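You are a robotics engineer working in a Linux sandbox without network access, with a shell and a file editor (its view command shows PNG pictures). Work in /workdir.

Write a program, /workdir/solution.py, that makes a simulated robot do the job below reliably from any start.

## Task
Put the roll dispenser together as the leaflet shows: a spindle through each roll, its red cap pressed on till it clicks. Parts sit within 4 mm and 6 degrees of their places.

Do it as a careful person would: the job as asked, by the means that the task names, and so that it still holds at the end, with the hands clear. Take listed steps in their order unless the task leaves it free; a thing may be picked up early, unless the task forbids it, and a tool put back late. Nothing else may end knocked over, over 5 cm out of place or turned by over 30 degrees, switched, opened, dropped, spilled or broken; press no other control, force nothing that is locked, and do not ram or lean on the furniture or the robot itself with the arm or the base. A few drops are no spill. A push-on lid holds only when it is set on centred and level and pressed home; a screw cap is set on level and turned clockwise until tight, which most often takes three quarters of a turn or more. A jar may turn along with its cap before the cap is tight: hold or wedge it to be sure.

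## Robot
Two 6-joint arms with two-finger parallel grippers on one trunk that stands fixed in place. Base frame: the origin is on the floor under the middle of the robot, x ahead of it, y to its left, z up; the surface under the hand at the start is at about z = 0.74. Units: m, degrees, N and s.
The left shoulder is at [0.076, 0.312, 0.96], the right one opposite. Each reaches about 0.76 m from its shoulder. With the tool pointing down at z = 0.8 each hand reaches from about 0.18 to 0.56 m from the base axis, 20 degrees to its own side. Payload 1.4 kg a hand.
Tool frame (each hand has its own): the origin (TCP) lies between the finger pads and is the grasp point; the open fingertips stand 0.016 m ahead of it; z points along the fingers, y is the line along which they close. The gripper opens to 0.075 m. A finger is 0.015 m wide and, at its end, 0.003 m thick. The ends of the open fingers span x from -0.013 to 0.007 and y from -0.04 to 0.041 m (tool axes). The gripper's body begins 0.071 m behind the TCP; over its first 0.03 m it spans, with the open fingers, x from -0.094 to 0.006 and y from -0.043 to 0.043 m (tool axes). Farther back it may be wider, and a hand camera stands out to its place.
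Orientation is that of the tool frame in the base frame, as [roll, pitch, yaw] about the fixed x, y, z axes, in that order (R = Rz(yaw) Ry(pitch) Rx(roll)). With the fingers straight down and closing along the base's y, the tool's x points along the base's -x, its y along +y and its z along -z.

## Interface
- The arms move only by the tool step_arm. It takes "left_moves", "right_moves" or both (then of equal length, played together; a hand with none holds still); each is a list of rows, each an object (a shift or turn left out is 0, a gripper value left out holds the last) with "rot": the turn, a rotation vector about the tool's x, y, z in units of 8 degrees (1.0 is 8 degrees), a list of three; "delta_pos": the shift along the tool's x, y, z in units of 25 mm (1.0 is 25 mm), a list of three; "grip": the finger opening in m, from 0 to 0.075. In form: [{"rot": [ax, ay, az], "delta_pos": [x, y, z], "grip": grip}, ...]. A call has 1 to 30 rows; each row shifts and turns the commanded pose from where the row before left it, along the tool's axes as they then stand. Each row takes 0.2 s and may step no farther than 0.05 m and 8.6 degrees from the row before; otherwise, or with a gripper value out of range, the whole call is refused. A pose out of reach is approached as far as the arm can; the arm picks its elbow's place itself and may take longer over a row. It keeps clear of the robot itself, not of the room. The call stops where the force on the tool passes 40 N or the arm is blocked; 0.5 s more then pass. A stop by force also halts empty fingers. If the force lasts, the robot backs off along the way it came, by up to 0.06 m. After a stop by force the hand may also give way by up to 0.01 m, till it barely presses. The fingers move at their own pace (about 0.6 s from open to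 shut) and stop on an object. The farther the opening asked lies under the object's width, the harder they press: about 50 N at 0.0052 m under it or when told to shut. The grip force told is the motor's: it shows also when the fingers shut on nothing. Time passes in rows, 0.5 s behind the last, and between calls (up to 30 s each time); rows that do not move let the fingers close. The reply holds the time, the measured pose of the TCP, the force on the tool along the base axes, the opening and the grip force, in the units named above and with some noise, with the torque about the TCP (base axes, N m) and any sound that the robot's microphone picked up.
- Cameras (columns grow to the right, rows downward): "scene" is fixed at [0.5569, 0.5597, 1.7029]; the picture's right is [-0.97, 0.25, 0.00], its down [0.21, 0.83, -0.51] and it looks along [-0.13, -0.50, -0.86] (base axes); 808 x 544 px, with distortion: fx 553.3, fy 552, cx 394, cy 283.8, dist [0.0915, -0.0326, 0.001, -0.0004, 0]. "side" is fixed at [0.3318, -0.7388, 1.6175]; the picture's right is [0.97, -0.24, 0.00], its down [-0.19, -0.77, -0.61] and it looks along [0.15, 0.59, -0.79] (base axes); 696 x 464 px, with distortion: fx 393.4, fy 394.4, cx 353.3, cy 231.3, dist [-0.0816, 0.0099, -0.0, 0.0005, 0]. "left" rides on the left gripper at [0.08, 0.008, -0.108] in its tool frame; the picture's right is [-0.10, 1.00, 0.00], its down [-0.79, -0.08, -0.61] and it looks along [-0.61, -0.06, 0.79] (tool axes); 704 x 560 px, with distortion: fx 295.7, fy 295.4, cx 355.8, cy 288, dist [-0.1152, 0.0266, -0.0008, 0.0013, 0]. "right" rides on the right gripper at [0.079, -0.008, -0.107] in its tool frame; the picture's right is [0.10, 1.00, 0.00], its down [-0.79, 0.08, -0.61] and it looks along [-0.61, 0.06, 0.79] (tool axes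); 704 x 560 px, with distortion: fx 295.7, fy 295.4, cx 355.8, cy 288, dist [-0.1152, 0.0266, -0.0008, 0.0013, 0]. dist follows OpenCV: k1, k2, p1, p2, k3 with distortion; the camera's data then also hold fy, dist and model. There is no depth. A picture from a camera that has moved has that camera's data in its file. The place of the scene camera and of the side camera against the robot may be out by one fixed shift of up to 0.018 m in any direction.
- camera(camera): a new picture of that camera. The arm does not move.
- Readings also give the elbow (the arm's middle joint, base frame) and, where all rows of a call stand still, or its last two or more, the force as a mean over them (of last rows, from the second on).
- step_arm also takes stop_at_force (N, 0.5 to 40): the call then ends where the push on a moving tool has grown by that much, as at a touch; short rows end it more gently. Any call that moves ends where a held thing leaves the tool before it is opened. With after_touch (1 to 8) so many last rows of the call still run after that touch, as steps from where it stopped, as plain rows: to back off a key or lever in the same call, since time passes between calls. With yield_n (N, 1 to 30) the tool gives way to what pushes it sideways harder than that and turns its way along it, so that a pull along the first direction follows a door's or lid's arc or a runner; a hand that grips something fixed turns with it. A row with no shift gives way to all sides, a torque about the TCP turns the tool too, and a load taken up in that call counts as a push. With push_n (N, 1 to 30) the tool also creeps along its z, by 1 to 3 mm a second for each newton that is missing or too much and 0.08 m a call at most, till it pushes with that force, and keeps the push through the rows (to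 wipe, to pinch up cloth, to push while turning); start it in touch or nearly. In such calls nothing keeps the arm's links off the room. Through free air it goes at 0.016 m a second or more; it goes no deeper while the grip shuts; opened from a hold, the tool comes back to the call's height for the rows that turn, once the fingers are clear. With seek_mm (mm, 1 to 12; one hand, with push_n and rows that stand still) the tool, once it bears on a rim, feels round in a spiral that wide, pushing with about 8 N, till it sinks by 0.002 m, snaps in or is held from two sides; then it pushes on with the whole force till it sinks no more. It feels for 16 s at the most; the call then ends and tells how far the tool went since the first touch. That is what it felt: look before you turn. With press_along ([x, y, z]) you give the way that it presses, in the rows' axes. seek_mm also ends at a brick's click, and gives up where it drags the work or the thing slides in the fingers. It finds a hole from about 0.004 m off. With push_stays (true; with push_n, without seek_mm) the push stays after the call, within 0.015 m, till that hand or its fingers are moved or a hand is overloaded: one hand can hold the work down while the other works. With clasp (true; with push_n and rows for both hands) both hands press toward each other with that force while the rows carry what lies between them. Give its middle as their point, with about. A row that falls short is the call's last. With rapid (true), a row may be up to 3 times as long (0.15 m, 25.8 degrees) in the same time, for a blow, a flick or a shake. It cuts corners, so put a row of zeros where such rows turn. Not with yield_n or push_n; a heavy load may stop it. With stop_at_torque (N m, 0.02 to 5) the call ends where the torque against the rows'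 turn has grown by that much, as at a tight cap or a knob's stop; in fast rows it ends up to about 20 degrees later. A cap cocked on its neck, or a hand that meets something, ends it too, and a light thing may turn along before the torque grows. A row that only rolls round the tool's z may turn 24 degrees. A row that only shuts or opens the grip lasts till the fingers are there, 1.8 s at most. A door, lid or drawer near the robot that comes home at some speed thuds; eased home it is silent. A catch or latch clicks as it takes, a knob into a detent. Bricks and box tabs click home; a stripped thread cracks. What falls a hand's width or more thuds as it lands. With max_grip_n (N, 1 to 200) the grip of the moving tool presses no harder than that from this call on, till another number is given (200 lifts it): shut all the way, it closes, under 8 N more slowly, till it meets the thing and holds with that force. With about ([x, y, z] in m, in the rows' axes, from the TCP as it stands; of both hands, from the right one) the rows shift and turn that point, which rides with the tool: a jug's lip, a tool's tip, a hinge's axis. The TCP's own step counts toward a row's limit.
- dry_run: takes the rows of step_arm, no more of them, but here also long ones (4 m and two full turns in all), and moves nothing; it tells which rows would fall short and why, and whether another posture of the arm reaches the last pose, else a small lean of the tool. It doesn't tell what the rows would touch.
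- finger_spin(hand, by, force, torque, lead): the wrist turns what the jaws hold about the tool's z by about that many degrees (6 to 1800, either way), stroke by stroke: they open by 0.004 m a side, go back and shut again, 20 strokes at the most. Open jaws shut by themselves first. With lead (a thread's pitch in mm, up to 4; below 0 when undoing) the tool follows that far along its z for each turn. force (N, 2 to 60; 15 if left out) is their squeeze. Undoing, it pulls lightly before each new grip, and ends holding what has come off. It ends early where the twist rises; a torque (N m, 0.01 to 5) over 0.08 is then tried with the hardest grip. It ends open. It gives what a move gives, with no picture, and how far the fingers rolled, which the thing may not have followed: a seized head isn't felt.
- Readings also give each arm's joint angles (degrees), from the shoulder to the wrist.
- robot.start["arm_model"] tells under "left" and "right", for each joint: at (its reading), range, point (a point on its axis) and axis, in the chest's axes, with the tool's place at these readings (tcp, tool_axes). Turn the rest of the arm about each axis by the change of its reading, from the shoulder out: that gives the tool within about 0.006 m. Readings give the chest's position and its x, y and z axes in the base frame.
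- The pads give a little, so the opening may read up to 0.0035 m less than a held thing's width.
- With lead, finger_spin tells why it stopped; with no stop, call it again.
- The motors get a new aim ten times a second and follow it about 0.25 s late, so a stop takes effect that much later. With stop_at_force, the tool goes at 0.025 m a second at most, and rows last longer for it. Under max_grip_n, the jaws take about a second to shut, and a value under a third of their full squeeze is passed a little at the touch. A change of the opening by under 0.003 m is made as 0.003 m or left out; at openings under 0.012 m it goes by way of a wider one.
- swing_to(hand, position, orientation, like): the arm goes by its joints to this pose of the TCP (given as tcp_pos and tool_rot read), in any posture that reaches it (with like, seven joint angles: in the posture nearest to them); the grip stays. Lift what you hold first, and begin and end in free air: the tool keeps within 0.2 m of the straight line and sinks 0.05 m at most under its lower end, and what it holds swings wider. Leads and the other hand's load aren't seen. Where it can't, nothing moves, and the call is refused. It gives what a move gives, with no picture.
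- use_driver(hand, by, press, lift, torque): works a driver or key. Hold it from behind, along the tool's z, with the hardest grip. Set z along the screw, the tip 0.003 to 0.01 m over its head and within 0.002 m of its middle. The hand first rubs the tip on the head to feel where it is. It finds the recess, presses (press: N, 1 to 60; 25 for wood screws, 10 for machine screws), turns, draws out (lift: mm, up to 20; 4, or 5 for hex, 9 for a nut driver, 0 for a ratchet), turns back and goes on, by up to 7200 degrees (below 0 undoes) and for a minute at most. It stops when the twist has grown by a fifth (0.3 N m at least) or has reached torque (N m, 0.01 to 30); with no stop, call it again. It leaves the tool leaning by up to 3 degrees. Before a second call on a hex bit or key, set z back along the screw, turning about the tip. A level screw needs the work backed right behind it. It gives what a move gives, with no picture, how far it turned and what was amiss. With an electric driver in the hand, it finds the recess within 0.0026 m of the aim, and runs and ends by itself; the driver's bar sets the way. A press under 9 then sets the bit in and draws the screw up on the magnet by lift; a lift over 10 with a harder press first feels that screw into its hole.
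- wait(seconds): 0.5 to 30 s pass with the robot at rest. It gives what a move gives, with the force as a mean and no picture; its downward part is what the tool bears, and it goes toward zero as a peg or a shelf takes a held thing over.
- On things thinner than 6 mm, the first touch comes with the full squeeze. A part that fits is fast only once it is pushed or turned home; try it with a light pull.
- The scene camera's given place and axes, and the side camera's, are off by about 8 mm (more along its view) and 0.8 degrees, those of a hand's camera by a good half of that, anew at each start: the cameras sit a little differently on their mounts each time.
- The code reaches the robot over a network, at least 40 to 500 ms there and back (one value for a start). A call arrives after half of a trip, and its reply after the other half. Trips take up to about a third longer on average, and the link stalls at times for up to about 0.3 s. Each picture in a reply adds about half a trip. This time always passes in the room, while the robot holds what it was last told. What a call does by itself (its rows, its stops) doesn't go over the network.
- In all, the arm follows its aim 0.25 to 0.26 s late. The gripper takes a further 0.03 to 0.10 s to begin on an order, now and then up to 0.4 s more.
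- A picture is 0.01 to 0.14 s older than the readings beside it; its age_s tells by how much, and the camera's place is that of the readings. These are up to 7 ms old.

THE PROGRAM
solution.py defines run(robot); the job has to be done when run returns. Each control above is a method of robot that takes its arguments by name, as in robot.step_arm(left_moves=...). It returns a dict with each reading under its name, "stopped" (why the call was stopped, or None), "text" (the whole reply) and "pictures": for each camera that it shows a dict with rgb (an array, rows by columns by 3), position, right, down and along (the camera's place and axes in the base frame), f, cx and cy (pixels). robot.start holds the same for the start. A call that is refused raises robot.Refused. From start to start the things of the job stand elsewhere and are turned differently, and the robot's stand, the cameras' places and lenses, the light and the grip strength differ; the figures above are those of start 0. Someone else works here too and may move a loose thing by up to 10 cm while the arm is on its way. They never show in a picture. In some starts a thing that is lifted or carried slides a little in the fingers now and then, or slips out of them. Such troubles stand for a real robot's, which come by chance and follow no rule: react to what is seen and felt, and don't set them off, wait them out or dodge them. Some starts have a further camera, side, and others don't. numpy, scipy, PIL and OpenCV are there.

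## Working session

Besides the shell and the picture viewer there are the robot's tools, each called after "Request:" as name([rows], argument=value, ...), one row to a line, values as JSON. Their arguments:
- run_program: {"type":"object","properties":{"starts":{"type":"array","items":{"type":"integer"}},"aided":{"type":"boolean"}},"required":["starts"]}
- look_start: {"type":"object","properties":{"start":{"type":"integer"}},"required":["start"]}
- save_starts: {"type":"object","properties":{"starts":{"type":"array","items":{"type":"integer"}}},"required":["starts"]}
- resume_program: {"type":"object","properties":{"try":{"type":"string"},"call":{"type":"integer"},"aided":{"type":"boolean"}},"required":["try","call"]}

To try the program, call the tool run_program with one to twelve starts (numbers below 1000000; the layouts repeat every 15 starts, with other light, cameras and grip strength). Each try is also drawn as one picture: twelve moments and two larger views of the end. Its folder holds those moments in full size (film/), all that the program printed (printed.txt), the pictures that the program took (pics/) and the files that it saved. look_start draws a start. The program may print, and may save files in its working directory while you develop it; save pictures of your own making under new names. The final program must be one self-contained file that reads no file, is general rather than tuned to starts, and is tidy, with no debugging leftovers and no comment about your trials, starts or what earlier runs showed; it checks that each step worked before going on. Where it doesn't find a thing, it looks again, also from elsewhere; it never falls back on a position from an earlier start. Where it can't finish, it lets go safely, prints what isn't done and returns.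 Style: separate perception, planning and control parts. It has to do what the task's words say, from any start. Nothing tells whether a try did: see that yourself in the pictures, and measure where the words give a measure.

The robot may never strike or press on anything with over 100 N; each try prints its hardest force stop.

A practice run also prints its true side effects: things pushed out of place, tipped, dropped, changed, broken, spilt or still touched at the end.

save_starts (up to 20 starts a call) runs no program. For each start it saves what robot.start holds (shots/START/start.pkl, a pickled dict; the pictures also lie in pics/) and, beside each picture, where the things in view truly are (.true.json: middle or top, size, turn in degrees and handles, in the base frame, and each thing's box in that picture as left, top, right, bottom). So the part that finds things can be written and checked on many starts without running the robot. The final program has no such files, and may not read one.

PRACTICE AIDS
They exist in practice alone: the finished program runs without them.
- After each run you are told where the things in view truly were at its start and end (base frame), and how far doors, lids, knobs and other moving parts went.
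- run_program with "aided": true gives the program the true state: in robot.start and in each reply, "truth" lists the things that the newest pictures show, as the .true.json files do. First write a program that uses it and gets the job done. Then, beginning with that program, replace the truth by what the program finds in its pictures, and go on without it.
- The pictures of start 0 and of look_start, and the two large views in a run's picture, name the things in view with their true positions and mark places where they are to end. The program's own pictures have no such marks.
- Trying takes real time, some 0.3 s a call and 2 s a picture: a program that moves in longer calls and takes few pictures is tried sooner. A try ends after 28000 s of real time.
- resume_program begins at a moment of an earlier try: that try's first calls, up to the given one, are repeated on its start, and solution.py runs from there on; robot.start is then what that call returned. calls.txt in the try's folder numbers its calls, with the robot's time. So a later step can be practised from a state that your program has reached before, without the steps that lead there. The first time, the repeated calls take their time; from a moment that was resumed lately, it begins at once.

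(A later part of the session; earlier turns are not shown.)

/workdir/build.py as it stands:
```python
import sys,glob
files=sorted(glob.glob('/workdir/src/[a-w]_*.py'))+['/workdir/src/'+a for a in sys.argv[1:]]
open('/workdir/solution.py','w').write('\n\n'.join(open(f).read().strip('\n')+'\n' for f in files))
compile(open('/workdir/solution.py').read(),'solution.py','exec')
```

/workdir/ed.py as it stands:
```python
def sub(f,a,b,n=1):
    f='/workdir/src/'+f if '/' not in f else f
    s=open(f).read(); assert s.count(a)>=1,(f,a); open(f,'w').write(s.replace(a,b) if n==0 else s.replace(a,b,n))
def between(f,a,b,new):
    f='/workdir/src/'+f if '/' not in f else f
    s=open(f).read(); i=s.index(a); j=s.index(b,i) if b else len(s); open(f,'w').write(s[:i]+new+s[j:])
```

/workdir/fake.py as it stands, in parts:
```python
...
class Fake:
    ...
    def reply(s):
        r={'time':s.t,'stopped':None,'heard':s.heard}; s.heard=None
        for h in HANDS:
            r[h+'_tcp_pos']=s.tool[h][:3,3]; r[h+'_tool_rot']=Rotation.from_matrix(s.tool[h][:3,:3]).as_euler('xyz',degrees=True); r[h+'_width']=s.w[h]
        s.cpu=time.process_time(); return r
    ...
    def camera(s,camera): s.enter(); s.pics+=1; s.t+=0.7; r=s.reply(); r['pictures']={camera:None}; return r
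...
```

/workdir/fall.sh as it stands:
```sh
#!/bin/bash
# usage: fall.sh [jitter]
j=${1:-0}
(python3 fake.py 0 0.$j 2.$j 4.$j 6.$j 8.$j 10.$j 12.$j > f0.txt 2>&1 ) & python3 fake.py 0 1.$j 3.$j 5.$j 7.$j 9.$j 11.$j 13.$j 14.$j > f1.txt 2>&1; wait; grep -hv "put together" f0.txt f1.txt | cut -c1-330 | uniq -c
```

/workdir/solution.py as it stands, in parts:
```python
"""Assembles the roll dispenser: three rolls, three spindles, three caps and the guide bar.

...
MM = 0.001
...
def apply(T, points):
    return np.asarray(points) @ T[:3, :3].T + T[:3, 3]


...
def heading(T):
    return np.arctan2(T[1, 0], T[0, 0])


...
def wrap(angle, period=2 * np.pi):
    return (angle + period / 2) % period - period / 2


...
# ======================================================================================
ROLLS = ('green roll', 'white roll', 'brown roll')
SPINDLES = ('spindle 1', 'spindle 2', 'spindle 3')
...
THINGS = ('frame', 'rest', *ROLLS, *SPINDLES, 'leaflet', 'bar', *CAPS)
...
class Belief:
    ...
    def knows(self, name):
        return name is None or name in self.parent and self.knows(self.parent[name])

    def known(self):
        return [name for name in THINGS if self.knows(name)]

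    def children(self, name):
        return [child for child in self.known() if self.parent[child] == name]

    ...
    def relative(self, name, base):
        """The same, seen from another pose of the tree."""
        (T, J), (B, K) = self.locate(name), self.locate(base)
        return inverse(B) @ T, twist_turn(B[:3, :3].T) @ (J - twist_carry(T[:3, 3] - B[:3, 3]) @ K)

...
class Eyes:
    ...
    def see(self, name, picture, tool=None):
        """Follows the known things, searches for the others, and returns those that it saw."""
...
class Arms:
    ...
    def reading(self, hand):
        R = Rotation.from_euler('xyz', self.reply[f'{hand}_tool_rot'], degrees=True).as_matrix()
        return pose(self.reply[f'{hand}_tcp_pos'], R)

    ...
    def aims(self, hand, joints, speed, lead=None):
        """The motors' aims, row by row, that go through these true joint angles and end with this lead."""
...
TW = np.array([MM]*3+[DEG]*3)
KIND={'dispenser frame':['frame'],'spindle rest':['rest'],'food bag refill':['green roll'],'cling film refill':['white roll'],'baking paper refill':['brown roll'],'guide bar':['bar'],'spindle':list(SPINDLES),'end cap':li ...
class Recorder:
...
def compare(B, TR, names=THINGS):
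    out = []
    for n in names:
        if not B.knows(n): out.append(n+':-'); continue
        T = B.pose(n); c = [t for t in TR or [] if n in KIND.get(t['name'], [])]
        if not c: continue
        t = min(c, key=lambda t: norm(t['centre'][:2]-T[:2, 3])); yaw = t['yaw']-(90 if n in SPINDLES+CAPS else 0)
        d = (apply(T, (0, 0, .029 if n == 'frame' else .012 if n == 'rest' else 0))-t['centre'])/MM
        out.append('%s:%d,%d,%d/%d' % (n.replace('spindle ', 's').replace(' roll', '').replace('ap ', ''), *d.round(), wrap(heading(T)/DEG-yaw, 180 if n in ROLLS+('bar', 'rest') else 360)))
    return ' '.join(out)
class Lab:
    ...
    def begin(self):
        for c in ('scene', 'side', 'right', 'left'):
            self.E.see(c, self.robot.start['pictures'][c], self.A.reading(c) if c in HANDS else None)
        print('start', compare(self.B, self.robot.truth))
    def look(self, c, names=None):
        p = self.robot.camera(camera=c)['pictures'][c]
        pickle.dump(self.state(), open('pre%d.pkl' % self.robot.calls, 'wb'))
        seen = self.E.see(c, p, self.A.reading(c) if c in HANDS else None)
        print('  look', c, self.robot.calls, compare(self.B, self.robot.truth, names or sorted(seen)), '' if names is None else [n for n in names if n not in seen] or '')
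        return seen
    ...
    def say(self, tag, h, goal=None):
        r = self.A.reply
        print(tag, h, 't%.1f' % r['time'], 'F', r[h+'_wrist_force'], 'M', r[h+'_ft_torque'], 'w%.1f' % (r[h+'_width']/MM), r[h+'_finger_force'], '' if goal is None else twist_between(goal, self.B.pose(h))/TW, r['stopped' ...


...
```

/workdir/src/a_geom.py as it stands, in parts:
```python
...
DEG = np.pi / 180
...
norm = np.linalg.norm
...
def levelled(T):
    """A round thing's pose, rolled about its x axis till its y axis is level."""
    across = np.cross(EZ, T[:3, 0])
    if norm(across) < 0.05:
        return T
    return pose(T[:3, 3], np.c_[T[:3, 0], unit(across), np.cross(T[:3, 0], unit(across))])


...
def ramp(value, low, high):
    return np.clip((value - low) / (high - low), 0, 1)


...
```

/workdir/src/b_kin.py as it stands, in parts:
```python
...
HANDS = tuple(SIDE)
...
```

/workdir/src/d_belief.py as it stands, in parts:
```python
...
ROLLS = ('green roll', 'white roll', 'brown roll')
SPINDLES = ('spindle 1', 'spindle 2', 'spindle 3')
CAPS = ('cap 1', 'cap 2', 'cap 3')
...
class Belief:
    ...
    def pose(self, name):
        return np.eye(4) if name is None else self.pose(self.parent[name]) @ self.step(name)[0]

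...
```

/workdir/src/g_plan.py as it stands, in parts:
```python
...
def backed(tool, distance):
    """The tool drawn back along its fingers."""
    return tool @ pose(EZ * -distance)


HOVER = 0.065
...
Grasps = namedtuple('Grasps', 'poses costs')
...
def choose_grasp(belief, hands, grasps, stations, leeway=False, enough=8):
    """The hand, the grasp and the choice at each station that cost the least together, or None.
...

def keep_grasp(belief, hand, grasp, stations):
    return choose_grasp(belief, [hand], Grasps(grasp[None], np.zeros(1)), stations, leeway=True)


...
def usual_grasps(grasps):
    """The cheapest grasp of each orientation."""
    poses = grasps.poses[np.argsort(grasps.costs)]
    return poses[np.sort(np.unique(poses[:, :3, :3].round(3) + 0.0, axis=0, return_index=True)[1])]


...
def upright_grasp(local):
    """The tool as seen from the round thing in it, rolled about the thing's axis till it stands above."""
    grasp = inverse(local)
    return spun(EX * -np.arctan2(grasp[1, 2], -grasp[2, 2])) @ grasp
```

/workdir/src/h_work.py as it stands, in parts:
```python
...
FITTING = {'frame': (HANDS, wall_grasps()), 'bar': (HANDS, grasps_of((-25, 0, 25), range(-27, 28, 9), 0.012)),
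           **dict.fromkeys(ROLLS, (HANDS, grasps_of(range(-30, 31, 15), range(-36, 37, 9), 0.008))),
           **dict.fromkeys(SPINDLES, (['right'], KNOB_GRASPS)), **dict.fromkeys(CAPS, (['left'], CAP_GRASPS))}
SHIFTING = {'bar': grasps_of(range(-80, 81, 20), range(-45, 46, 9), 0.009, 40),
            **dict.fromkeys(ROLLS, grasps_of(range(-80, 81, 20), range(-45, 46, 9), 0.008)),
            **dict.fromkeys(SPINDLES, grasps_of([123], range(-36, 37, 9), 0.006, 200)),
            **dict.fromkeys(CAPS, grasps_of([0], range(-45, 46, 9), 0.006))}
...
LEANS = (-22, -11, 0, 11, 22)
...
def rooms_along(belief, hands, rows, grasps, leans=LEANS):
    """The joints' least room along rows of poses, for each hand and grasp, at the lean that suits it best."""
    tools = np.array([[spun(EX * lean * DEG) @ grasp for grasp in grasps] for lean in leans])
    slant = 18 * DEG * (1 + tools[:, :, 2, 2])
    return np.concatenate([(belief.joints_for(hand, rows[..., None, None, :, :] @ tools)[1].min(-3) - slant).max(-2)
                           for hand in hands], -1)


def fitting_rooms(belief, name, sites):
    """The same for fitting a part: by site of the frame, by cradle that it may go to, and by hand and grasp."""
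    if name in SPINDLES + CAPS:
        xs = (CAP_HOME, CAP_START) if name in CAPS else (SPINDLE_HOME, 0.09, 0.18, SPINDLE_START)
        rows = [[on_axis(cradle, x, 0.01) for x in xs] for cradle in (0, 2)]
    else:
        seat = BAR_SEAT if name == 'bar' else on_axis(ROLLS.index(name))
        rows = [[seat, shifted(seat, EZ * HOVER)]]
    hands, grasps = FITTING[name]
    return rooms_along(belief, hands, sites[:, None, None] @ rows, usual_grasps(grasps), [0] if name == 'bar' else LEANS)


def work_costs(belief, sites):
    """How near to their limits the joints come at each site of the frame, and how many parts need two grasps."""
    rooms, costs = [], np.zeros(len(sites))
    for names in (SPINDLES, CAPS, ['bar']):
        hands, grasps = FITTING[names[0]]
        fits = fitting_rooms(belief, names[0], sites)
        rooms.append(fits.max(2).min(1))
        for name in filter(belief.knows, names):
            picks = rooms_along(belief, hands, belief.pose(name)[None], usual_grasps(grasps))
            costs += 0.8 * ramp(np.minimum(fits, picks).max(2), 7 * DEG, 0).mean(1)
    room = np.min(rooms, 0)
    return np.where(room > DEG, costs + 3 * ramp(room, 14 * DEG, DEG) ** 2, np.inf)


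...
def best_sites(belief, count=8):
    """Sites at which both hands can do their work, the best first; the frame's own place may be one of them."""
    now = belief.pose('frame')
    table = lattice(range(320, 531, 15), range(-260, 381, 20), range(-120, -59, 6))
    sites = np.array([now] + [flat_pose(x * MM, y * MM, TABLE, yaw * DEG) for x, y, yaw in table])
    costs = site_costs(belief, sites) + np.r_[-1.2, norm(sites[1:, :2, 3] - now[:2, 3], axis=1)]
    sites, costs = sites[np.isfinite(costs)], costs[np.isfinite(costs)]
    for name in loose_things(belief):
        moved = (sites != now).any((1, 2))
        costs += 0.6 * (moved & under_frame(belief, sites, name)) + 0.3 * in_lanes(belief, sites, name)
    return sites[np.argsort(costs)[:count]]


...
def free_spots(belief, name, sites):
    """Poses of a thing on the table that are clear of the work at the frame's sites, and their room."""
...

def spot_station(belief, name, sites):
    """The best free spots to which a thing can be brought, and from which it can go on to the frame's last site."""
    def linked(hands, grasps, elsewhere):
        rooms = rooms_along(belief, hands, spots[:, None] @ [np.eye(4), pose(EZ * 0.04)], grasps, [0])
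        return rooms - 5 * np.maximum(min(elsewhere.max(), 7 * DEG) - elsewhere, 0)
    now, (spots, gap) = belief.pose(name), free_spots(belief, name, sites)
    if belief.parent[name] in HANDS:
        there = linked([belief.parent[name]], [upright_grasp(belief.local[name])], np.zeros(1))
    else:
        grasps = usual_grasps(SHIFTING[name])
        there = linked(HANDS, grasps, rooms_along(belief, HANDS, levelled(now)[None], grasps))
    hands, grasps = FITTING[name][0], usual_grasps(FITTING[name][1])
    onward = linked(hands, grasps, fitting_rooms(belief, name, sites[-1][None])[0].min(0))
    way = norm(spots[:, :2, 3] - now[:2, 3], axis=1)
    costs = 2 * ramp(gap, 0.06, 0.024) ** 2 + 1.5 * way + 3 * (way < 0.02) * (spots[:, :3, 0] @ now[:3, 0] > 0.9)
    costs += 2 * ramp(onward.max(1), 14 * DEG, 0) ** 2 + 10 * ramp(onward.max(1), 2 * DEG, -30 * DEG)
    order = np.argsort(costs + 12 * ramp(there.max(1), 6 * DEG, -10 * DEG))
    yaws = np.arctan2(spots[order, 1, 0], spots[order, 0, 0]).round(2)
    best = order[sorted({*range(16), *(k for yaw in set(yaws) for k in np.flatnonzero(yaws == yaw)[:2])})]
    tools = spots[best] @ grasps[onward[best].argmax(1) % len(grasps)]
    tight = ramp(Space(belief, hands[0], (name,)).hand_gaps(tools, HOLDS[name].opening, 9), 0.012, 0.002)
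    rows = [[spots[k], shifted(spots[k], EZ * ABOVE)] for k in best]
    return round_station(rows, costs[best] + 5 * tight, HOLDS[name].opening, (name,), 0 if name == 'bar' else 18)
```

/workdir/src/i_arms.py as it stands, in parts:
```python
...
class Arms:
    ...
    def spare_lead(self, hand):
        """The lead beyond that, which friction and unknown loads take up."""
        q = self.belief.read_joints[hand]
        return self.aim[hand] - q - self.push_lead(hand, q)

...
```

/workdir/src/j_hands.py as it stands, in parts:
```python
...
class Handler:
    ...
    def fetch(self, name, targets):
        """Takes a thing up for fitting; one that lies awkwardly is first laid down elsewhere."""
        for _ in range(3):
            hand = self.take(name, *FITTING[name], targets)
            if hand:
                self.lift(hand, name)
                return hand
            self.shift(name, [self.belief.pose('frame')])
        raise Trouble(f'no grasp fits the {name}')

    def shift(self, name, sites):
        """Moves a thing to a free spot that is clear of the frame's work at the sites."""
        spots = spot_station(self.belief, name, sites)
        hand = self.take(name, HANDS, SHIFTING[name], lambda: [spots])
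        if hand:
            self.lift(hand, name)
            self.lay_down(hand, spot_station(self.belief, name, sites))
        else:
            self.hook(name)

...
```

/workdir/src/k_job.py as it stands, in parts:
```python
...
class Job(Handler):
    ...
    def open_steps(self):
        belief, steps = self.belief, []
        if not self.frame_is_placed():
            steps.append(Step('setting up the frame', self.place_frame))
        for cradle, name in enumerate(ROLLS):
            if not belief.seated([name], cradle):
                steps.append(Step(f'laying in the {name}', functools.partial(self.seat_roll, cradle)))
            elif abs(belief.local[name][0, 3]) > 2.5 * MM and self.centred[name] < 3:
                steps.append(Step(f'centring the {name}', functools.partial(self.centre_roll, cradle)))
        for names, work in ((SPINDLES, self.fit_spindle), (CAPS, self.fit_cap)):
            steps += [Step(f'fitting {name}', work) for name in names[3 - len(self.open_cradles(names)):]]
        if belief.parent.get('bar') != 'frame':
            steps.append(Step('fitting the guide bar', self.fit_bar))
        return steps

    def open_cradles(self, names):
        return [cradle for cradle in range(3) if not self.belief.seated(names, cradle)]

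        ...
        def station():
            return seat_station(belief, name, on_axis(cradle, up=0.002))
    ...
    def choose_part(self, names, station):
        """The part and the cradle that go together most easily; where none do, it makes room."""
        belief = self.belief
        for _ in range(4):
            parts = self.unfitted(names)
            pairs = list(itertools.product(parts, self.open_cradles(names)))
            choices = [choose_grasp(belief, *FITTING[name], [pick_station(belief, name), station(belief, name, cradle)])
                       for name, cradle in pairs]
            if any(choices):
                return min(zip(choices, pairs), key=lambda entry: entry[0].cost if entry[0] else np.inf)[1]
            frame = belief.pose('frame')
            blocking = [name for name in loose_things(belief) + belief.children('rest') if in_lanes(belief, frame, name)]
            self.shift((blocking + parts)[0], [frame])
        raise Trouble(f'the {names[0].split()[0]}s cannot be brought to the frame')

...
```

View /workdir/v/a.png

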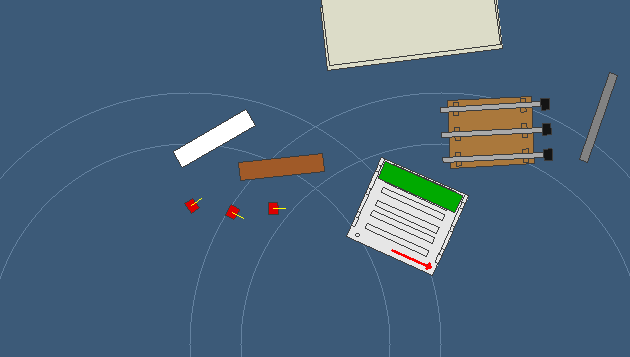

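```bash
cd /workdir && python3 - <<'EOF'
exec(open('ed.py').read())
between('h_work.py',"def spot_station(","    way = norm(spots",'''def spot_station(belief, name, sites, targets=()):
    """The best free spots to which a thing can be brought, and from which it can go on to the frame.

    The frame is to stand at the last of the sites; the targets, where known, are the thing's stations there.
    """
    def linked(hands, grasps, elsewhere):
        rooms = [rooms_along(belief, hands, spots[:, None], backed(grasps, way), [0]) for way in (0, HOVER)]
        return np.min(rooms, 0) - 5 * np.maximum(min(elsewhere.max(), 7 * DEG) - elsewhere, 0)
    now, (spots, gap) = belief.pose(name), free_spots(belief, name, sites)
    if belief.parent[name] in HANDS:
        there = linked([belief.parent[name]], upright_grasp(belief.local[name])[None], np.zeros(1))
    else:
        grasps = usual_grasps(SHIFTING[name])
        there = linked(HANDS, grasps, rooms_along(belief, HANDS, levelled(now)[None], grasps))
    hands, grasps = FITTING[name][0], usual_grasps(FITTING[name][1])
    fits = fitting_rooms(belief, name, sites[-1][None])[0].min(0)
    if targets:
        choices = [choose_grasp(belief, [hand], one_grasp(grasp), targets) for hand in hands for grasp in grasps]
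        fits = np.array([(8 - choice.cost if choice else -20) * DEG for choice in choices])
    onward = linked(hands, grasps, fits)
''')
sub('h_work.py',"3 * (way < 0.02)","3 * (way < 0.06)")
sub('g_plan.py',"def keep_grasp(","def one_grasp(grasp):\n    return Grasps(grasp[None], np.zeros(1))\n\n\ndef keep_grasp(")
sub('g_plan.py',"Grasps(grasp[None], np.zeros(1)), stations, leeway","one_grasp(grasp), stations, leeway")
sub('h_work.py',"for names in (SPINDLES, CAPS, ['bar']):","for names in (SPINDLES, CAPS, ['bar'], ROLLS[:1]):")
sub('h_work.py',"usual_grasps(grasps), [0] if name == 'bar' else LEANS)","usual_grasps(grasps), LEANS if name in SPINDLES + CAPS else [0])")
sub('h_work.py',"np.r_[-1.2,","np.r_[-0.6,")
sub('h_work.py',"costs + 3 * ramp(room, 14 * DEG, DEG) ** 2","costs + 4 * ramp(room, 14 * DEG, DEG) ** 2")
sub('j_hands.py',"            self.shift(name, [self.belief.pose('frame')])\n","            self.shift(name, [self.belief.pose('frame')], targets())\n")
sub('j_hands.py',"def shift(self, name, sites):","def shift(self, name, sites, targets=()):")
sub('j_hands.py',"spot_station(self.belief, name, sites)","spot_station(self.belief, name, sites, targets)",0)
sub('k_job.py',"            self.shift((blocking + parts)[0], [frame])\n","""            targets = [station(belief, parts[0], cradle) for cradle in self.open_cradles(names)]
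            targets = [target for target in targets if choose_grasp(belief, *FITTING[parts[0]], [target])]
            if targets:
                self.shift(parts[0], [frame], targets[:1])
            elif blocking:
                self.shift(blocking[0], [frame])
""")
EOF
./fall.sh
```

```text
      1 == 0: t 430 calls 215 pics 50 compute 13 (worst 6.9) real~21 min frame [335.  60.] -78 takes 14 
      1 == 2: t 429 calls 213 pics 50 compute 13 (worst 6.9) real~21 min frame [379.  40.] -84 takes 14 {('fit_bar', 'bar', 'frame'): -0.9}
      1 == 4: t 488 calls 240 pics 56 compute 16 (worst 8.1) real~24 min frame [ 455. -160.] -90 takes 16 
      1 == 6: t 454 calls 223 pics 53 compute 12 (worst 6.1) real~22 min frame [365. 240.] -72 takes 15 {('fit_bar', 'bar', 'frame'): -0.9}
      1 == 8: t 524 calls 260 pics 61 compute 21 (worst 5.9) real~25 min frame [470. 300.] -108 takes 18 
      1 == 10: t 536 calls 261 pics 62 compute 15 (worst 4.7) real~26 min frame [350. 340.] -90 takes 18 
      1 == 12: t 461 calls 227 pics 53 compute 13 (worst 6.8) real~22 min frame [364.  79.] -78 takes 15 
      1 == 1: t 496 calls 247 pics 59 compute 16 (worst 5.3) real~24 min frame [440. 300.] -108 takes 17 
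      1 == 3: t 487 calls 233 pics 55 compute 15 (worst 6.1) real~23 min frame [335. 120.] -84 takes 15 {('hook', 'right', 'bar'): -0.7, ('fit_bar', 'bar', 'frame'): -0.9}
      1 == 5: t 484 calls 238 pics 55 compute 20 (worst 6.5) real~23 min frame [ 350. -180.] -78 takes 16 
      1 == 7: t 462 calls 227 pics 53 compute 13 (worst 7.0) real~22 min frame [409. 100.] -66 takes 15 
      1 == 9: t 449 calls 224 pics 53 compute 14 (worst 7.4) real~22 min frame [380. 100.] -102 takes 15 
      1 == 11: t 520 calls 249 pics 59 compute 23 (worst 10.2) real~25 min frame [ 365. -220.] -114 takes 17 {('shift', 'right', 'table'): -0.2}
      1 == 13: t 424 calls 214 pics 50 compute 11 (worst 5.9) real~21 min frame [424. 100.] -84 takes 14 {('fit_bar', 'bar', 'frame'): -0.1}
      1 == 14: t 610 calls 285 pics 65 compute 21 (worst 8.5) real~29 min frame [395.  80.] -66 takes 19 {('fit_bar', 'bar', 'frame'): -0.7}
```

```bash
cd /workdir && mkdir -p old/src_c && cp src/*.py old/src_c/ && rm src/x_e*.py && cat > src/x_dev.py <<'EOF'
import pickle, time, os, traceback
np.set_printoptions(precision=1, suppress=True, linewidth=200)
TW = np.array([MM]*3+[DEG]*3)
KIND={'dispenser frame':['frame'],'spindle rest':['rest'],'food bag refill':['green roll'],'cling film refill':['white roll'],'baking paper refill':['brown roll'],'guide bar':['bar'],'spindle':list(SPINDLES),'end cap':list(CAPS)}
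TRACE = open('trace.txt', 'w')
def say(*a):
    print(*a, file=TRACE, flush=True)
class Recorder:
    def __init__(self, robot):
        self.robot, self.start, self.Refused, self.calls = robot, robot.start, robot.Refused, 0
        self.file = open('log.pkl', 'wb'); pickle.dump(('start', {}, robot.start), self.file); self.truth = robot.start.get('truth')
    def __getattr__(self, name):
        def call(**kw):
            r = getattr(self.robot, name)(**kw); self.calls += 1
            pickle.dump((name, kw, r), self.file); self.file.flush()
            if name == 'camera': self.truth = r.get('truth')
            return r
        return call
def short(n): return n.replace('spindle ', 's').replace(' roll', '').replace('ap ', '')
def compare(B, TR, names=THINGS):
    out = []
    for n in names:
        if not B.knows(n): out.append(short(n)+':-'); continue
        T = B.pose(n); c = [t for t in TR or [] if n in KIND.get(t['name'], []) and 'centre' in t]
        if not c: out.append('%s:(%d,%d,%d/%d)' % (short(n), *(T[:3, 3]/MM).round(), round(heading(T)/DEG))); continue
        t = min(c, key=lambda t: norm(t['centre'][:2]-T[:2, 3])); yaw = t['yaw']-(90 if n in SPINDLES+CAPS else 0)
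        d = (apply(T, (0, 0, .029 if n == 'frame' else .012 if n == 'rest' else 0))-t['centre'])/MM
        out.append('%s:%d,%d,%d/%d' % (short(n), *d.round(), round(wrap(heading(T)/DEG-yaw, 180 if n in ROLLS+('bar', 'rest') else 360))))
    return ' '.join(out)
def stack():
    return [f.name for f in traceback.extract_stack() if f.filename.endswith('solution.py') or f.filename == '<string>']
class DevArms(Arms):
    def play(self, aims, grips=None, **options):
        try:
            return super().play(aims, grips, **options)
        finally:
            r, B = self.reply, self.belief
            for h in aims:
                load = B.load(h); rel = ''
                if load and load != 'frame' and B.knows('frame'):
                    T = B.relative(load, 'frame')[0]
                    if norm(T[:3, 3]) < 0.32:
                        rel = 'on frame %s %s' % (apply(T, (-.133, 0, 0) if load in SPINDLES else (-.09, 0, 0) if load not in CAPS else (0, 0, 0))/MM, apply(T, (.111, 0, 0))/MM if load in SPINDLES else apply(T, (.09, 0, 0))/MM if load not in CAPS else T[:3, 0]/DEG)
                say('  %d t%.0f %s %s n%d at%s F%s w%.1f lead%s push%.0f' % (self.robot.calls, r['time'], '>'.join([f.name for f in traceback.extract_stack()][-4:-1]), h[0].upper(), len(aims[h]), (B.pose(h)[:3, 3]/MM).round().astype(int), np.round(r[h+'_wrist_force']).astype(int), r[h+'_width']/MM, np.round(self.spare_lead(h)/DEG).astype(int), norm(self.push[h].force)), rel, r['stopped'] or '', r.get('heard') or '')
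class DevJob(Job):
    def __init__(self, robot):
        super().__init__(Recorder(robot))
        self.arms = DevArms(self.robot, self.belief)
        self.steps_run = 0
    def state(self):
        return ({k: v for k, v in self.belief.__dict__.items() if k != 'shapes'}, {k: v for k, v in self.eyes.__dict__.items() if k != 'belief'},
                {'aim': self.arms.aim, 'push': {h: tuple(p) for h, p in self.arms.push.items()}}, {k: v for k, v in self.__dict__.items() if k not in ('robot', 'belief', 'eyes', 'arms')})
    def load(self, path):
        b, e, a, j = pickle.load(open(path, 'rb')); self.belief.__dict__.update(b); self.eyes.__dict__.update(e); self.arms.aim = a['aim']; self.__dict__.update(j)
        self.begin = lambda: None
    def look(self, camera, wanted=()):
        picture = self.robot.camera(camera=camera)['pictures'][camera]
        pickle.dump(self.state()+(wanted,), open('pre%d.pkl' % self.robot.calls, 'wb'))
        before, t = set(self.belief.known()), time.process_time()
        seen = self.eyes.see(camera, picture, self.arms.reading(camera) if camera in HANDS else None, wanted)
        B = self.belief; lost = [n for n in before if not B.knows(n)]
        say('%d LOOK %s by %s %.1fs' % (self.robot.calls, camera, traceback.extract_stack()[-2].name, time.process_time()-t), compare(B, self.robot.truth, [n for n in THINGS if n in seen and n != 'leaflet']),
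            *(['MISSED', n] for n in wanted if n not in seen), *(['LOST', n] for n in lost))
        return seen
    def recover(self, trouble):
        say('TROUBLE', trouble, [f.name for f in traceback.extract_tb(trouble.__traceback__)]); print('  call', self.robot.calls)
        super().recover(trouble)
def traced(name):
    def method(self, *a, **k):
        pickle.dump(self.state(), open('step%d.pkl' % self.robot.calls, 'wb'))
        say('==== %s%s after call %d t%.0f' % (name, a, self.robot.calls, self.arms.reply['time']))
        return getattr(Job, name)(self, *a, **k)
    return method
for _name in ('place_frame', 'seat_roll', 'centre_roll', 'fit_spindle', 'fit_cap', 'fit_bar', 'inspect'):
    setattr(DevJob, _name, traced(_name))
RESUME, MOST_TROUBLES = None, 4
class Enough(Exception): pass
def run(robot):
    job = DevJob(robot)
    if RESUME: job.load(RESUME)
    recover, count = job.recover, [0]
    def limited(trouble):
        count[0] += 1
        if count[0] > MOST_TROUBLES: say('TROUBLE', trouble); raise Enough(str(trouble))
        recover(trouble)
    job.recover = limited
    try: job.run()
    except Exception: traceback.print_exc(limit=-5); say(traceback.format_exc())
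    say('END', job.robot.calls, compare(job.belief, job.robot.truth))
    for n in job.belief.children('frame'): say('   ', n, job.belief.local[n][:3, 3]/MM)
EOF
python3 build.py x_dev.py && (nohup ./fall.sh 1 > fj1.txt 2>&1 &)
```

```text
(no output)
```

Request:
run_program(starts=[13], aided=true)

```text
start 13: the program ran to its end; ended at 16 s after 3 calls; force stops 0; side effects: none; picture: runs/008_start13/film.png
truly, at the start (base frame, m): dispenser frame middle [0.57, 0.047, 0.769], turned -91.0 degrees; baking paper refill middle [0.576, 0.29, 0.762], turned -94.0 degrees; cling film refill middle [0.656, 0.28, 0.762], turned -84.0 degrees; food bag refill middle [0.39, 0.283, 0.762], turned -6.0 degrees; spindle middle [0.392, -0.279, 0.761], turned 26.0 degrees; spindle middle [0.446, -0.254, 0.761], turned 26.0 degrees; spindle middle [0.501, -0.228, 0.761], turned 26.0 degrees; guide bar middle [0.67, -0.483, 0.751], turned -2.0 degrees; end cap middle [0.478, 0.421, 0.754], turned 9.0 degrees; end cap middle [0.514, 0.507, 0.754], turned -2.0 degrees; end cap middle [0.44, 0.347, 0.754], turned -19.0 degrees; spindle rest middle [0.441, -0.244, 0.752], turned -64.0 degrees
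truly, at the end (base frame, m): dispenser frame middle [0.57, 0.047, 0.769], turned -91.0 degrees; baking paper refill middle [0.576, 0.29, 0.762], turned -94.0 degrees; cling film refill middle [0.656, 0.28, 0.762], turned -84.0 degrees; food bag refill middle [0.39, 0.283, 0.762], turned -6.0 degrees; spindle middle [0.392, -0.279, 0.761], turned 26.0 degrees; spindle middle [0.446, -0.254, 0.761], turned 26.0 degrees; spindle middle [0.501, -0.228, 0.761], turned 26.0 degrees; guide bar middle [0.67, -0.483, 0.751], turned -2.0 degrees; end cap middle [0.478, 0.421, 0.754], turned 9.0 degrees; end cap middle [0.514, 0.507, 0.754], turned -2.0 degrees; end cap middle [0.44, 0.347, 0.754], turned -19.0 degrees; spindle rest middle [0.441, -0.244, 0.752], turned -64.0 degrees; foil sample middle [0.348, -0.749, 0.751], turned -2.0 degrees
Traceback (most recent call last):
  File "solution.py", line 2612, in run
    try: job.run()
         ~~~~~~~^^
  File "solution.py", line 2173, in run
    self.begin()
    ~~~~~~~~~~^^
  File "solution.py", line 2195, in begin
    self.look_from_afar()
    ~~~~~~~~~~~~~~~~~~~^^
  File "solution.py", line 1959, in look_from_afar
    return set().union(*map(self.look, self.fixed_cameras))
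           ~~~~~~~~~~~^^^^^^^^^^^^^^^^^^^^^^^^^^^^^^^^^^^^^
  File "solution.py", line 2583, in look
    pickle.dump(self.state()+(wanted,), open('pre%d.pkl' % self.robot.calls, 'wb'))
    ~~~~~~~~~~~^^^^^^^^^^^^^^^^^^^^^^^^^^^^^^^^^^^^^^^^^^^^^^^^^^^^^^^^^^^^^^^^^^^^
AttributeError: Can't get local object 'run.<locals>.limited'
```

```bash
cd /workdir && sed -i "s/if k not in ('robot', 'belief', 'eyes', 'arms')})/if k not in ('robot', 'belief', 'eyes', 'arms') and not callable(v)})/" src/x_dev.py && python3 build.py x_dev.py
```

```text
(no output)
```

Request:
run_program(starts=[13], aided=true)

```text
start 13: the program ran to its end; ended at 300 s after 110 calls; force stops 0; side effects: none; picture: runs/009_start13/film.png
truly, at the start (base frame, m): dispenser frame middle [0.57, 0.047, 0.769], turned -91.0 degrees; baking paper refill middle [0.576, 0.29, 0.762], turned -94.0 degrees; cling film refill middle [0.656, 0.28, 0.762], turned -84.0 degrees; food bag refill middle [0.39, 0.283, 0.762], turned -6.0 degrees; spindle middle [0.392, -0.279, 0.761], turned 26.0 degrees; spindle middle [0.446, -0.254, 0.761], turned 26.0 degrees; spindle middle [0.501, -0.228, 0.761], turned 26.0 degrees; guide bar middle [0.67, -0.483, 0.751], turned -2.0 degrees; end cap middle [0.478, 0.421, 0.754], turned 9.0 degrees; end cap middle [0.514, 0.507, 0.754], turned -2.0 degrees; end cap middle [0.44, 0.347, 0.754], turned -19.0 degrees; spindle rest middle [0.441, -0.244, 0.752], turned -64.0 degrees
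truly, at the end (base frame, m): dispenser frame middle [0.48, 0.069, 0.788], turned -87.0 degrees; baking paper refill middle [0.576, 0.29, 0.762], turned -94.0 degrees; cling film refill middle [0.656, 0.28, 0.762], turned -84.0 degrees; food bag refill middle [0.39, 0.283, 0.762], turned -6.0 degrees; spindle middle [0.392, -0.279, 0.761], turned 26.0 degrees; spindle middle [0.446, -0.254, 0.761], turned 26.0 degrees; spindle middle [0.501, -0.228, 0.761], turned 26.0 degrees; guide bar middle [0.67, -0.483, 0.751], turned -2.0 degrees; end cap middle [0.478, 0.421, 0.754], turned 9.0 degrees; end cap middle [0.514, 0.507, 0.754], turned -2.0 degrees; end cap middle [0.44, 0.347, 0.754], turned -19.0 degrees; spindle rest middle [0.441, -0.244, 0.752], turned -64.0 degrees; foil sample middle [0.348, -0.749, 0.751], turned -2.0 degrees; leaflet middle [0.816, 0.121, 0.873], turned -94.0 degrees
  call 24
Trying again: the frame is no longer in the left hand
  call 47
Trying again: the frame is nowhere to be seen
  call 68
Trying again: the frame is nowhere to be seen
  call 89
Trying again: the frame is nowhere to be seen
Traceback (most recent call last):
  File "solution.py", line 2182, in run
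    self.need('frame')
    ~~~~~~~~~^^^^^^^^^
  File "solution.py", line 2003, in need
    self.find(name)
    ~~~~~~~~~^^^^^^
  File "solution.py", line 1998, in find
    raise Trouble(f'the {name} is nowhere to be seen')
<run_path>.Trouble: the frame is nowhere to be seen

During handling of the above exception, another exception occurred:

Traceback (most recent call last):
  File "solution.py", line 2612, in run
    try: job.run()
         ~~~~~~~^^
  File "solution.py", line 2186, in run
    self.recover(trouble)
    ~~~~~~~~~~~~^^^^^^^^^
  File "solution.py", line 2609, in limited
    if count[0] > MOST_TROUBLES: say('TROUBLE', trouble); raise Enough(str(trouble))
                                                          ^^^^^^^^^^^^^^^^^^^^^^^^^^
<run_path>.Enough: the frame is nowhere to be seen
```

```bash
cd /workdir; head -42 runs/009_start13/trace.txt | cut -c1-230; cat fj1.txt
```

```text
  1 t11 look_from_afar>park>travel L n2 at[269 420 970] F[2 1 1] w74.9 lead[0 0 0 0 0 0] push0   
  2 t14 look_from_afar>park>travel R n9 at[ 271 -420  971] F[ 2 -2  2] w74.9 lead[ 0 -1  1  0  0  1] push0   
3 LOOK scene by look_from_afar 1.2s frame:4,-4,0/0 rest:5,-6,0/0 green:2,-4,0/1 white:4,-3,0/0 brown:3,-3,0/0 bar:7,-6,0/0 s1:5,-6,1/0 s2:5,-5,1/0 s3:4,-5,0/0 c1:2,-2,0/0 c2:1,-4,0/0 c3:2,-4,0/0
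4 LOOK side by look_from_afar 0.7s frame:4,-5,0/0 rest:5,-6,0/0 green:2,-4,0/1 white:4,-3,0/0 brown:3,-3,0/0 bar:7,-6,0/0 s1:5,-6,1/0 s2:5,-5,1/0 s3:4,-5,0/0 c1:2,-2,0/0 c2:1,-4,0/0 c3:2,-4,0/0
  5 t17 survey>go>travel R n3 at[ 359 -359  950] F[-2  1 -1] w74.9 lead[0 0 0 0 0 0] push0   
6 LOOK right by survey 1.2s frame:-1,-2,0/0 rest:-1,-2,0/0 white:-1,-1,0/0 brown:-1,-1,0/0 bar:-1,-3,0/0 s1:-2,-3,1/0 s2:-2,-2,0/0 s3:-2,-2,0/0
  7 t20 survey>go>travel R n6 at[ 398 -121  932] F[0 0 0] w74.9 lead[0 1 0 0 0 0] push0   
8 LOOK right by survey 1.2s frame:-1,-1,0/0 rest:-1,-2,0/0 green:-2,0,0/0 white:-1,0,0/0 brown:-1,-1,0/0 bar:-1,-3,0/0 s1:-2,-2,0/0 s2:-2,-1,0/0 s3:-2,-2,0/0
  9 t23 survey>go>travel L n3 at[357 360 948] F[-3  0  0] w74.9 lead[ 0  0 -1  0  0  0] push0   
10 LOOK left by survey 1.1s frame:-3,-1,0/0 green:-4,0,0/0 white:-2,0,0/0 brown:-2,0,0/0 bar:-2,-2,0/0 s3:-3,-1,0/-1 c1:-3,2,0/0 c2:-4,0,0/-1 c3:-3,0,0/0
  11 t26 go>park>travel R n8 at[ 270 -419  969] F[ 3 -1  0] w74.9 lead[0 0 0 0 0 0] push0   
  12 t28 survey>go>travel L n6 at[400 121 931] F[1 0 1] w74.9 lead[ 0  0  1 -1  0  0] push0   
13 LOOK left by survey 1.0s frame:-3,0,0/0 rest:-2,-1,0/0 green:-4,1,0/0 white:-3,1,0/0 brown:-3,1,0/0 bar:-2,-2,0/0 s3:-3,-1,0/0 c1:-3,2,0/0 c2:-4,1,0/-1 c3:-3,1,0/0
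  14 t32 look_from_afar>park>travel L n8 at[271 418 970] F[2 1 2] w74.9 lead[ 0  0  0  0  0 -1] push0   
15 LOOK scene by look_from_afar 1.0s frame:-3,-1,0/0 rest:-3,-1,0/0 green:-4,1,0/0 white:-2,1,0/0 brown:-3,0,0/0 bar:-2,-2,0/0 s1:-3,-2,0/0 s2:-3,0,1/0 s3:-3,-1,0/0 c1:-3,2,0/0 c2:-4,1,0/-1 c3:-3,1,0/0
16 LOOK side by look_from_afar 0.8s frame:-3,0,0/0 rest:-3,-1,0/0 green:-4,1,0/0 white:-2,1,0/0 brown:-3,1,0/0 bar:-2,-2,0/0 s1:-3,-2,0/0 s2:-3,0,1/0 s3:-3,-1,0/0 c1:-3,2,0/0 c2:-4,1,0/-1 c3:-3,1,0/0
==== place_frame() after call 16 t32
  17 t42 approach>go>travel L n10 at[539 158 844] F[-4  2  1] w30.4 lead[0 1 0 0 0 0] push0   
18 LOOK left by approach 0.8s frame:-3,0,0/0 green:-5,1,0/0 white:-3,1,0/0 brown:-3,1,0/0
  19 t45 take>close_in>line L n5 at[560 154 780] F[-2  0  1] w30.4 lead[0 0 0 0 0 0] push0   
  20 t46 close_in>settle>line L n1 at[561 156 779] F[-5  1  1] w30.4 lead[ 0  0  0  0  0 -1] push0   
  21 t47 take>close_in>grip L n1 at[561 157 779] F[-2  0  2] w7.8 lead[0 0 0 0 0 0] push0   
  22 t48 method>place_frame>exert L n3 at[583 149 799] F[3 2 1] w8.2 lead[ 0  2  1  5  1 -2] push11   
  24 t53 method>place_frame>line L n20 at[463 173 854] F[ 2 -1  1] w0.0 lead[0 0 0 0 0 0] push0   
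TROUBLE the frame is no longer in the left hand ['run', 'method', 'place_frame', 'line', 'play', 'play', 'check_loads']
  25 t54 clear_hands>empty_hand>exert L n1 at[464 173 854] F[0 0 0] w0.0 lead[0 0 0 0 0 0] push0   
  26 t55 empty_hand>let_go>grip L n1 at[463 172 853] F[0 0 0] w42.1 lead[0 0 0 0 0 0] push0   
  27 t56 let_go>back_off>line L n5 at[441 174 911] F[ 0 -1 -2] w42.1 lead[0 0 0 0 0 0] push0   
  28 t57 clear_hands>empty_hand>exert R n1 at[ 269 -419  969] F[0 0 0] w74.9 lead[ 0  0 -1  0  0  0] push0   
  29 t60 clear_hands>park>travel L n8 at[270 421 968] F[2 0 2] w42.1 lead[ 0  0 -1  1 -1  0] push0   
30 LOOK scene by look_from_afar 4.6s rest:-3,-1,0/0 green:-5,1,0/0 white:-3,1,0/0 brown:-3,1,0/0 bar:-2,-2,0/0 s1:-4,-1,0/0 s2:-3,0,1/0 s3:-4,0,0/0 c1:-3,2,0/0 c2:-4,1,0/-1 c3:-3,1,0/0
31 LOOK side by look_from_afar 1.3s rest:-3,-1,0/0 green:-5,1,0/0 white:-3,1,0/0 brown:-3,1,0/0 bar:-2,-2,0/0 s1:-4,-1,0/0 s2:-3,0,1/0 s3:-4,-1,0/0 c1:-3,2,0/0 c2:-4,1,0/-1 c3:-3,1,0/0
32 LOOK scene by find 4.8s rest:-3,-1,0/0 green:-5,1,0/0 white:-2,1,0/0 brown:-3,1,0/0 bar:-2,-2,0/0 s1:-4,-1,0/0 s2:-3,0,1/0 s3:-4,-1,0/0 c1:-3,2,0/0 c2:-4,1,0/-1 c3:-3,1,0/0 ['MISSED', 'frame']
33 LOOK side by find 1.2s rest:-3,-1,0/0 green:-5,1,0/0 white:-2,1,0/0 brown:-3,1,0/0 bar:-2,-2,0/0 s1:-4,-1,0/0 s2:-3,0,1/0 s3:-4,-1,0/0 c1:-3,2,0/0 c2:-4,1,0/-1 c3:-3,1,0/0 ['MISSED', 'frame']
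  34 t75 look_at>go>travel L n14 at[475 220 871] F[-2  0  2] w74.9 lead[0 0 0 0 0 0] push0   
35 LOOK left by look_at 3.8s green:-5,1,0/0 white:-2,1,0/0 brown:-3,1,0/0 ['MISSED', 'frame']
  36 t83 look_from_afar>park>travel L n14 at[272 420 969] F[3 0 1] w74.9 lead[ 0  0  0  0  0 -1] push0   
37 LOOK scene by look_from_afar 4.2s rest:-3,-1,0/0 green:-5,1,0/0 white:-2,1,0/0 brown:-3,1,0/0 bar:-2,-2,0/0 s1:-4,-1,0/0 s2:-3,0,1/0 s3:-4,0,0/0 c1:-3,2,0/0 c2:-4,1,0/-1 c3:-3,1,0/0
38 LOOK side by look_from_afar 1.1s rest:-3,-1,0/0 green:-5,1,0/0 white:-2,1,0/0 brown:-3,1,0/0 bar:-2,-2,0/0 s1:-4,-1,0/0 s2:-3,0,1/0 s3:-4,-1,0/0 c1:-3,2,0/0 c2:-4,1,0/-1 c3:-3,1,0/0
  39 t90 survey>go>travel R n3 at[ 356 -360  949] F[-3  0 -2] w74.9 lead[ 0  1 -1  0  0  0] push0   
40 LOOK right by survey 6.1s rest:-3,-1,0/0 white:-2,1,0/0 s1:-3,-1,0/0 s2:-3,-1,0/0 s3:-3,-1,0/0 ['LOST', 'brown roll']
  41 t98 survey>go>travel R n6 at[ 397 -117  930] F[-3  0 -1] w74.9 lead[-1  0  0 -1  0  0] push0   
      1 == 0: t 453 calls 226 pics 53 compute 14 (worst 7.5) real~22 min frame [335.  60.] -78 takes 15 
      1 == 2: t 430 calls 213 pics 50 compute 13 (worst 7.5) real~21 min frame [334.  80.] -96 takes 14 {('fit_bar', 'bar', 'frame'): -0.9}
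      1 == 4: t 482 calls 240 pics 56 compute 15 (worst 7.3) real~23 min frame [ 470. -160.] -90 takes 16 
      1 == 6: t 455 calls 223 pics 53 compute 13 (worst 6.4) real~22 min frame [365. 240.] -72 takes 15 {('fit_bar', 'bar', 'frame'): -0.9}
      1 == 8: t 529 calls 260 pics 61 compute 20 (worst 6.4) real~25 min frame [440. 320.] -102 takes 18 
      1 == 10: t 540 calls 262 pics 62 compute 18 (worst 4.5) real~26 min frame [350. 340.] -90 takes 18 
      1 == 12: t 428 calls 215 pics 50 compute 12 (worst 6.0) real~21 min frame [454.  80.] -72 takes 14 
      1 == 1: t 498 calls 249 pics 59 compute 16 (worst 5.0) real~24 min frame [470. 280.] -108 takes 17 
      6 Trying again: the bar is out of reach
      1 Not done: fitting the guide bar
      1 == 3: t 492 calls 238 pics 56 compute 24 (worst 5.4) real~24 min frame [350. 120.] -84 takes 15 
      1 == 5: t 485 calls 240 pics 55 compute 20 (worst 6.3) real~23 min frame [ 350. -160.] -72 takes 16 
      1 == 7: t 465 calls 227 pics 53 compute 14 (worst 6.5) real~22 min frame [409. 100.] -66 takes 15 
      1 == 9: t 451 calls 223 pics 53 compute 14 (worst 6.6) real~22 min frame [380. 120.] -102 takes 15 
      1 Trying again: the right hand has no clear way
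      1 == 11: t 527 calls 257 pics 60 compute 20 (worst 9.3) real~25 min frame [ 365. -220.] -114 takes 17 {('seat_roll', 'right', 'white roll'): -1.1, ('shift', 'right', 'table'): -0.2}
      1 == 13: t 471 calls 238 pics 56 compute 14 (worst 7.1) real~23 min frame [394. 140.] -66 takes 16 {('shift', 'right', 'table'): -0.2}
      1 == 14: t 577 calls 272 pics 62 compute 18 (worst 7.2) real~27 min frame [395.  80.] -66 takes 18 {('fit_bar', 'bar', 'frame'): -0.7}
```

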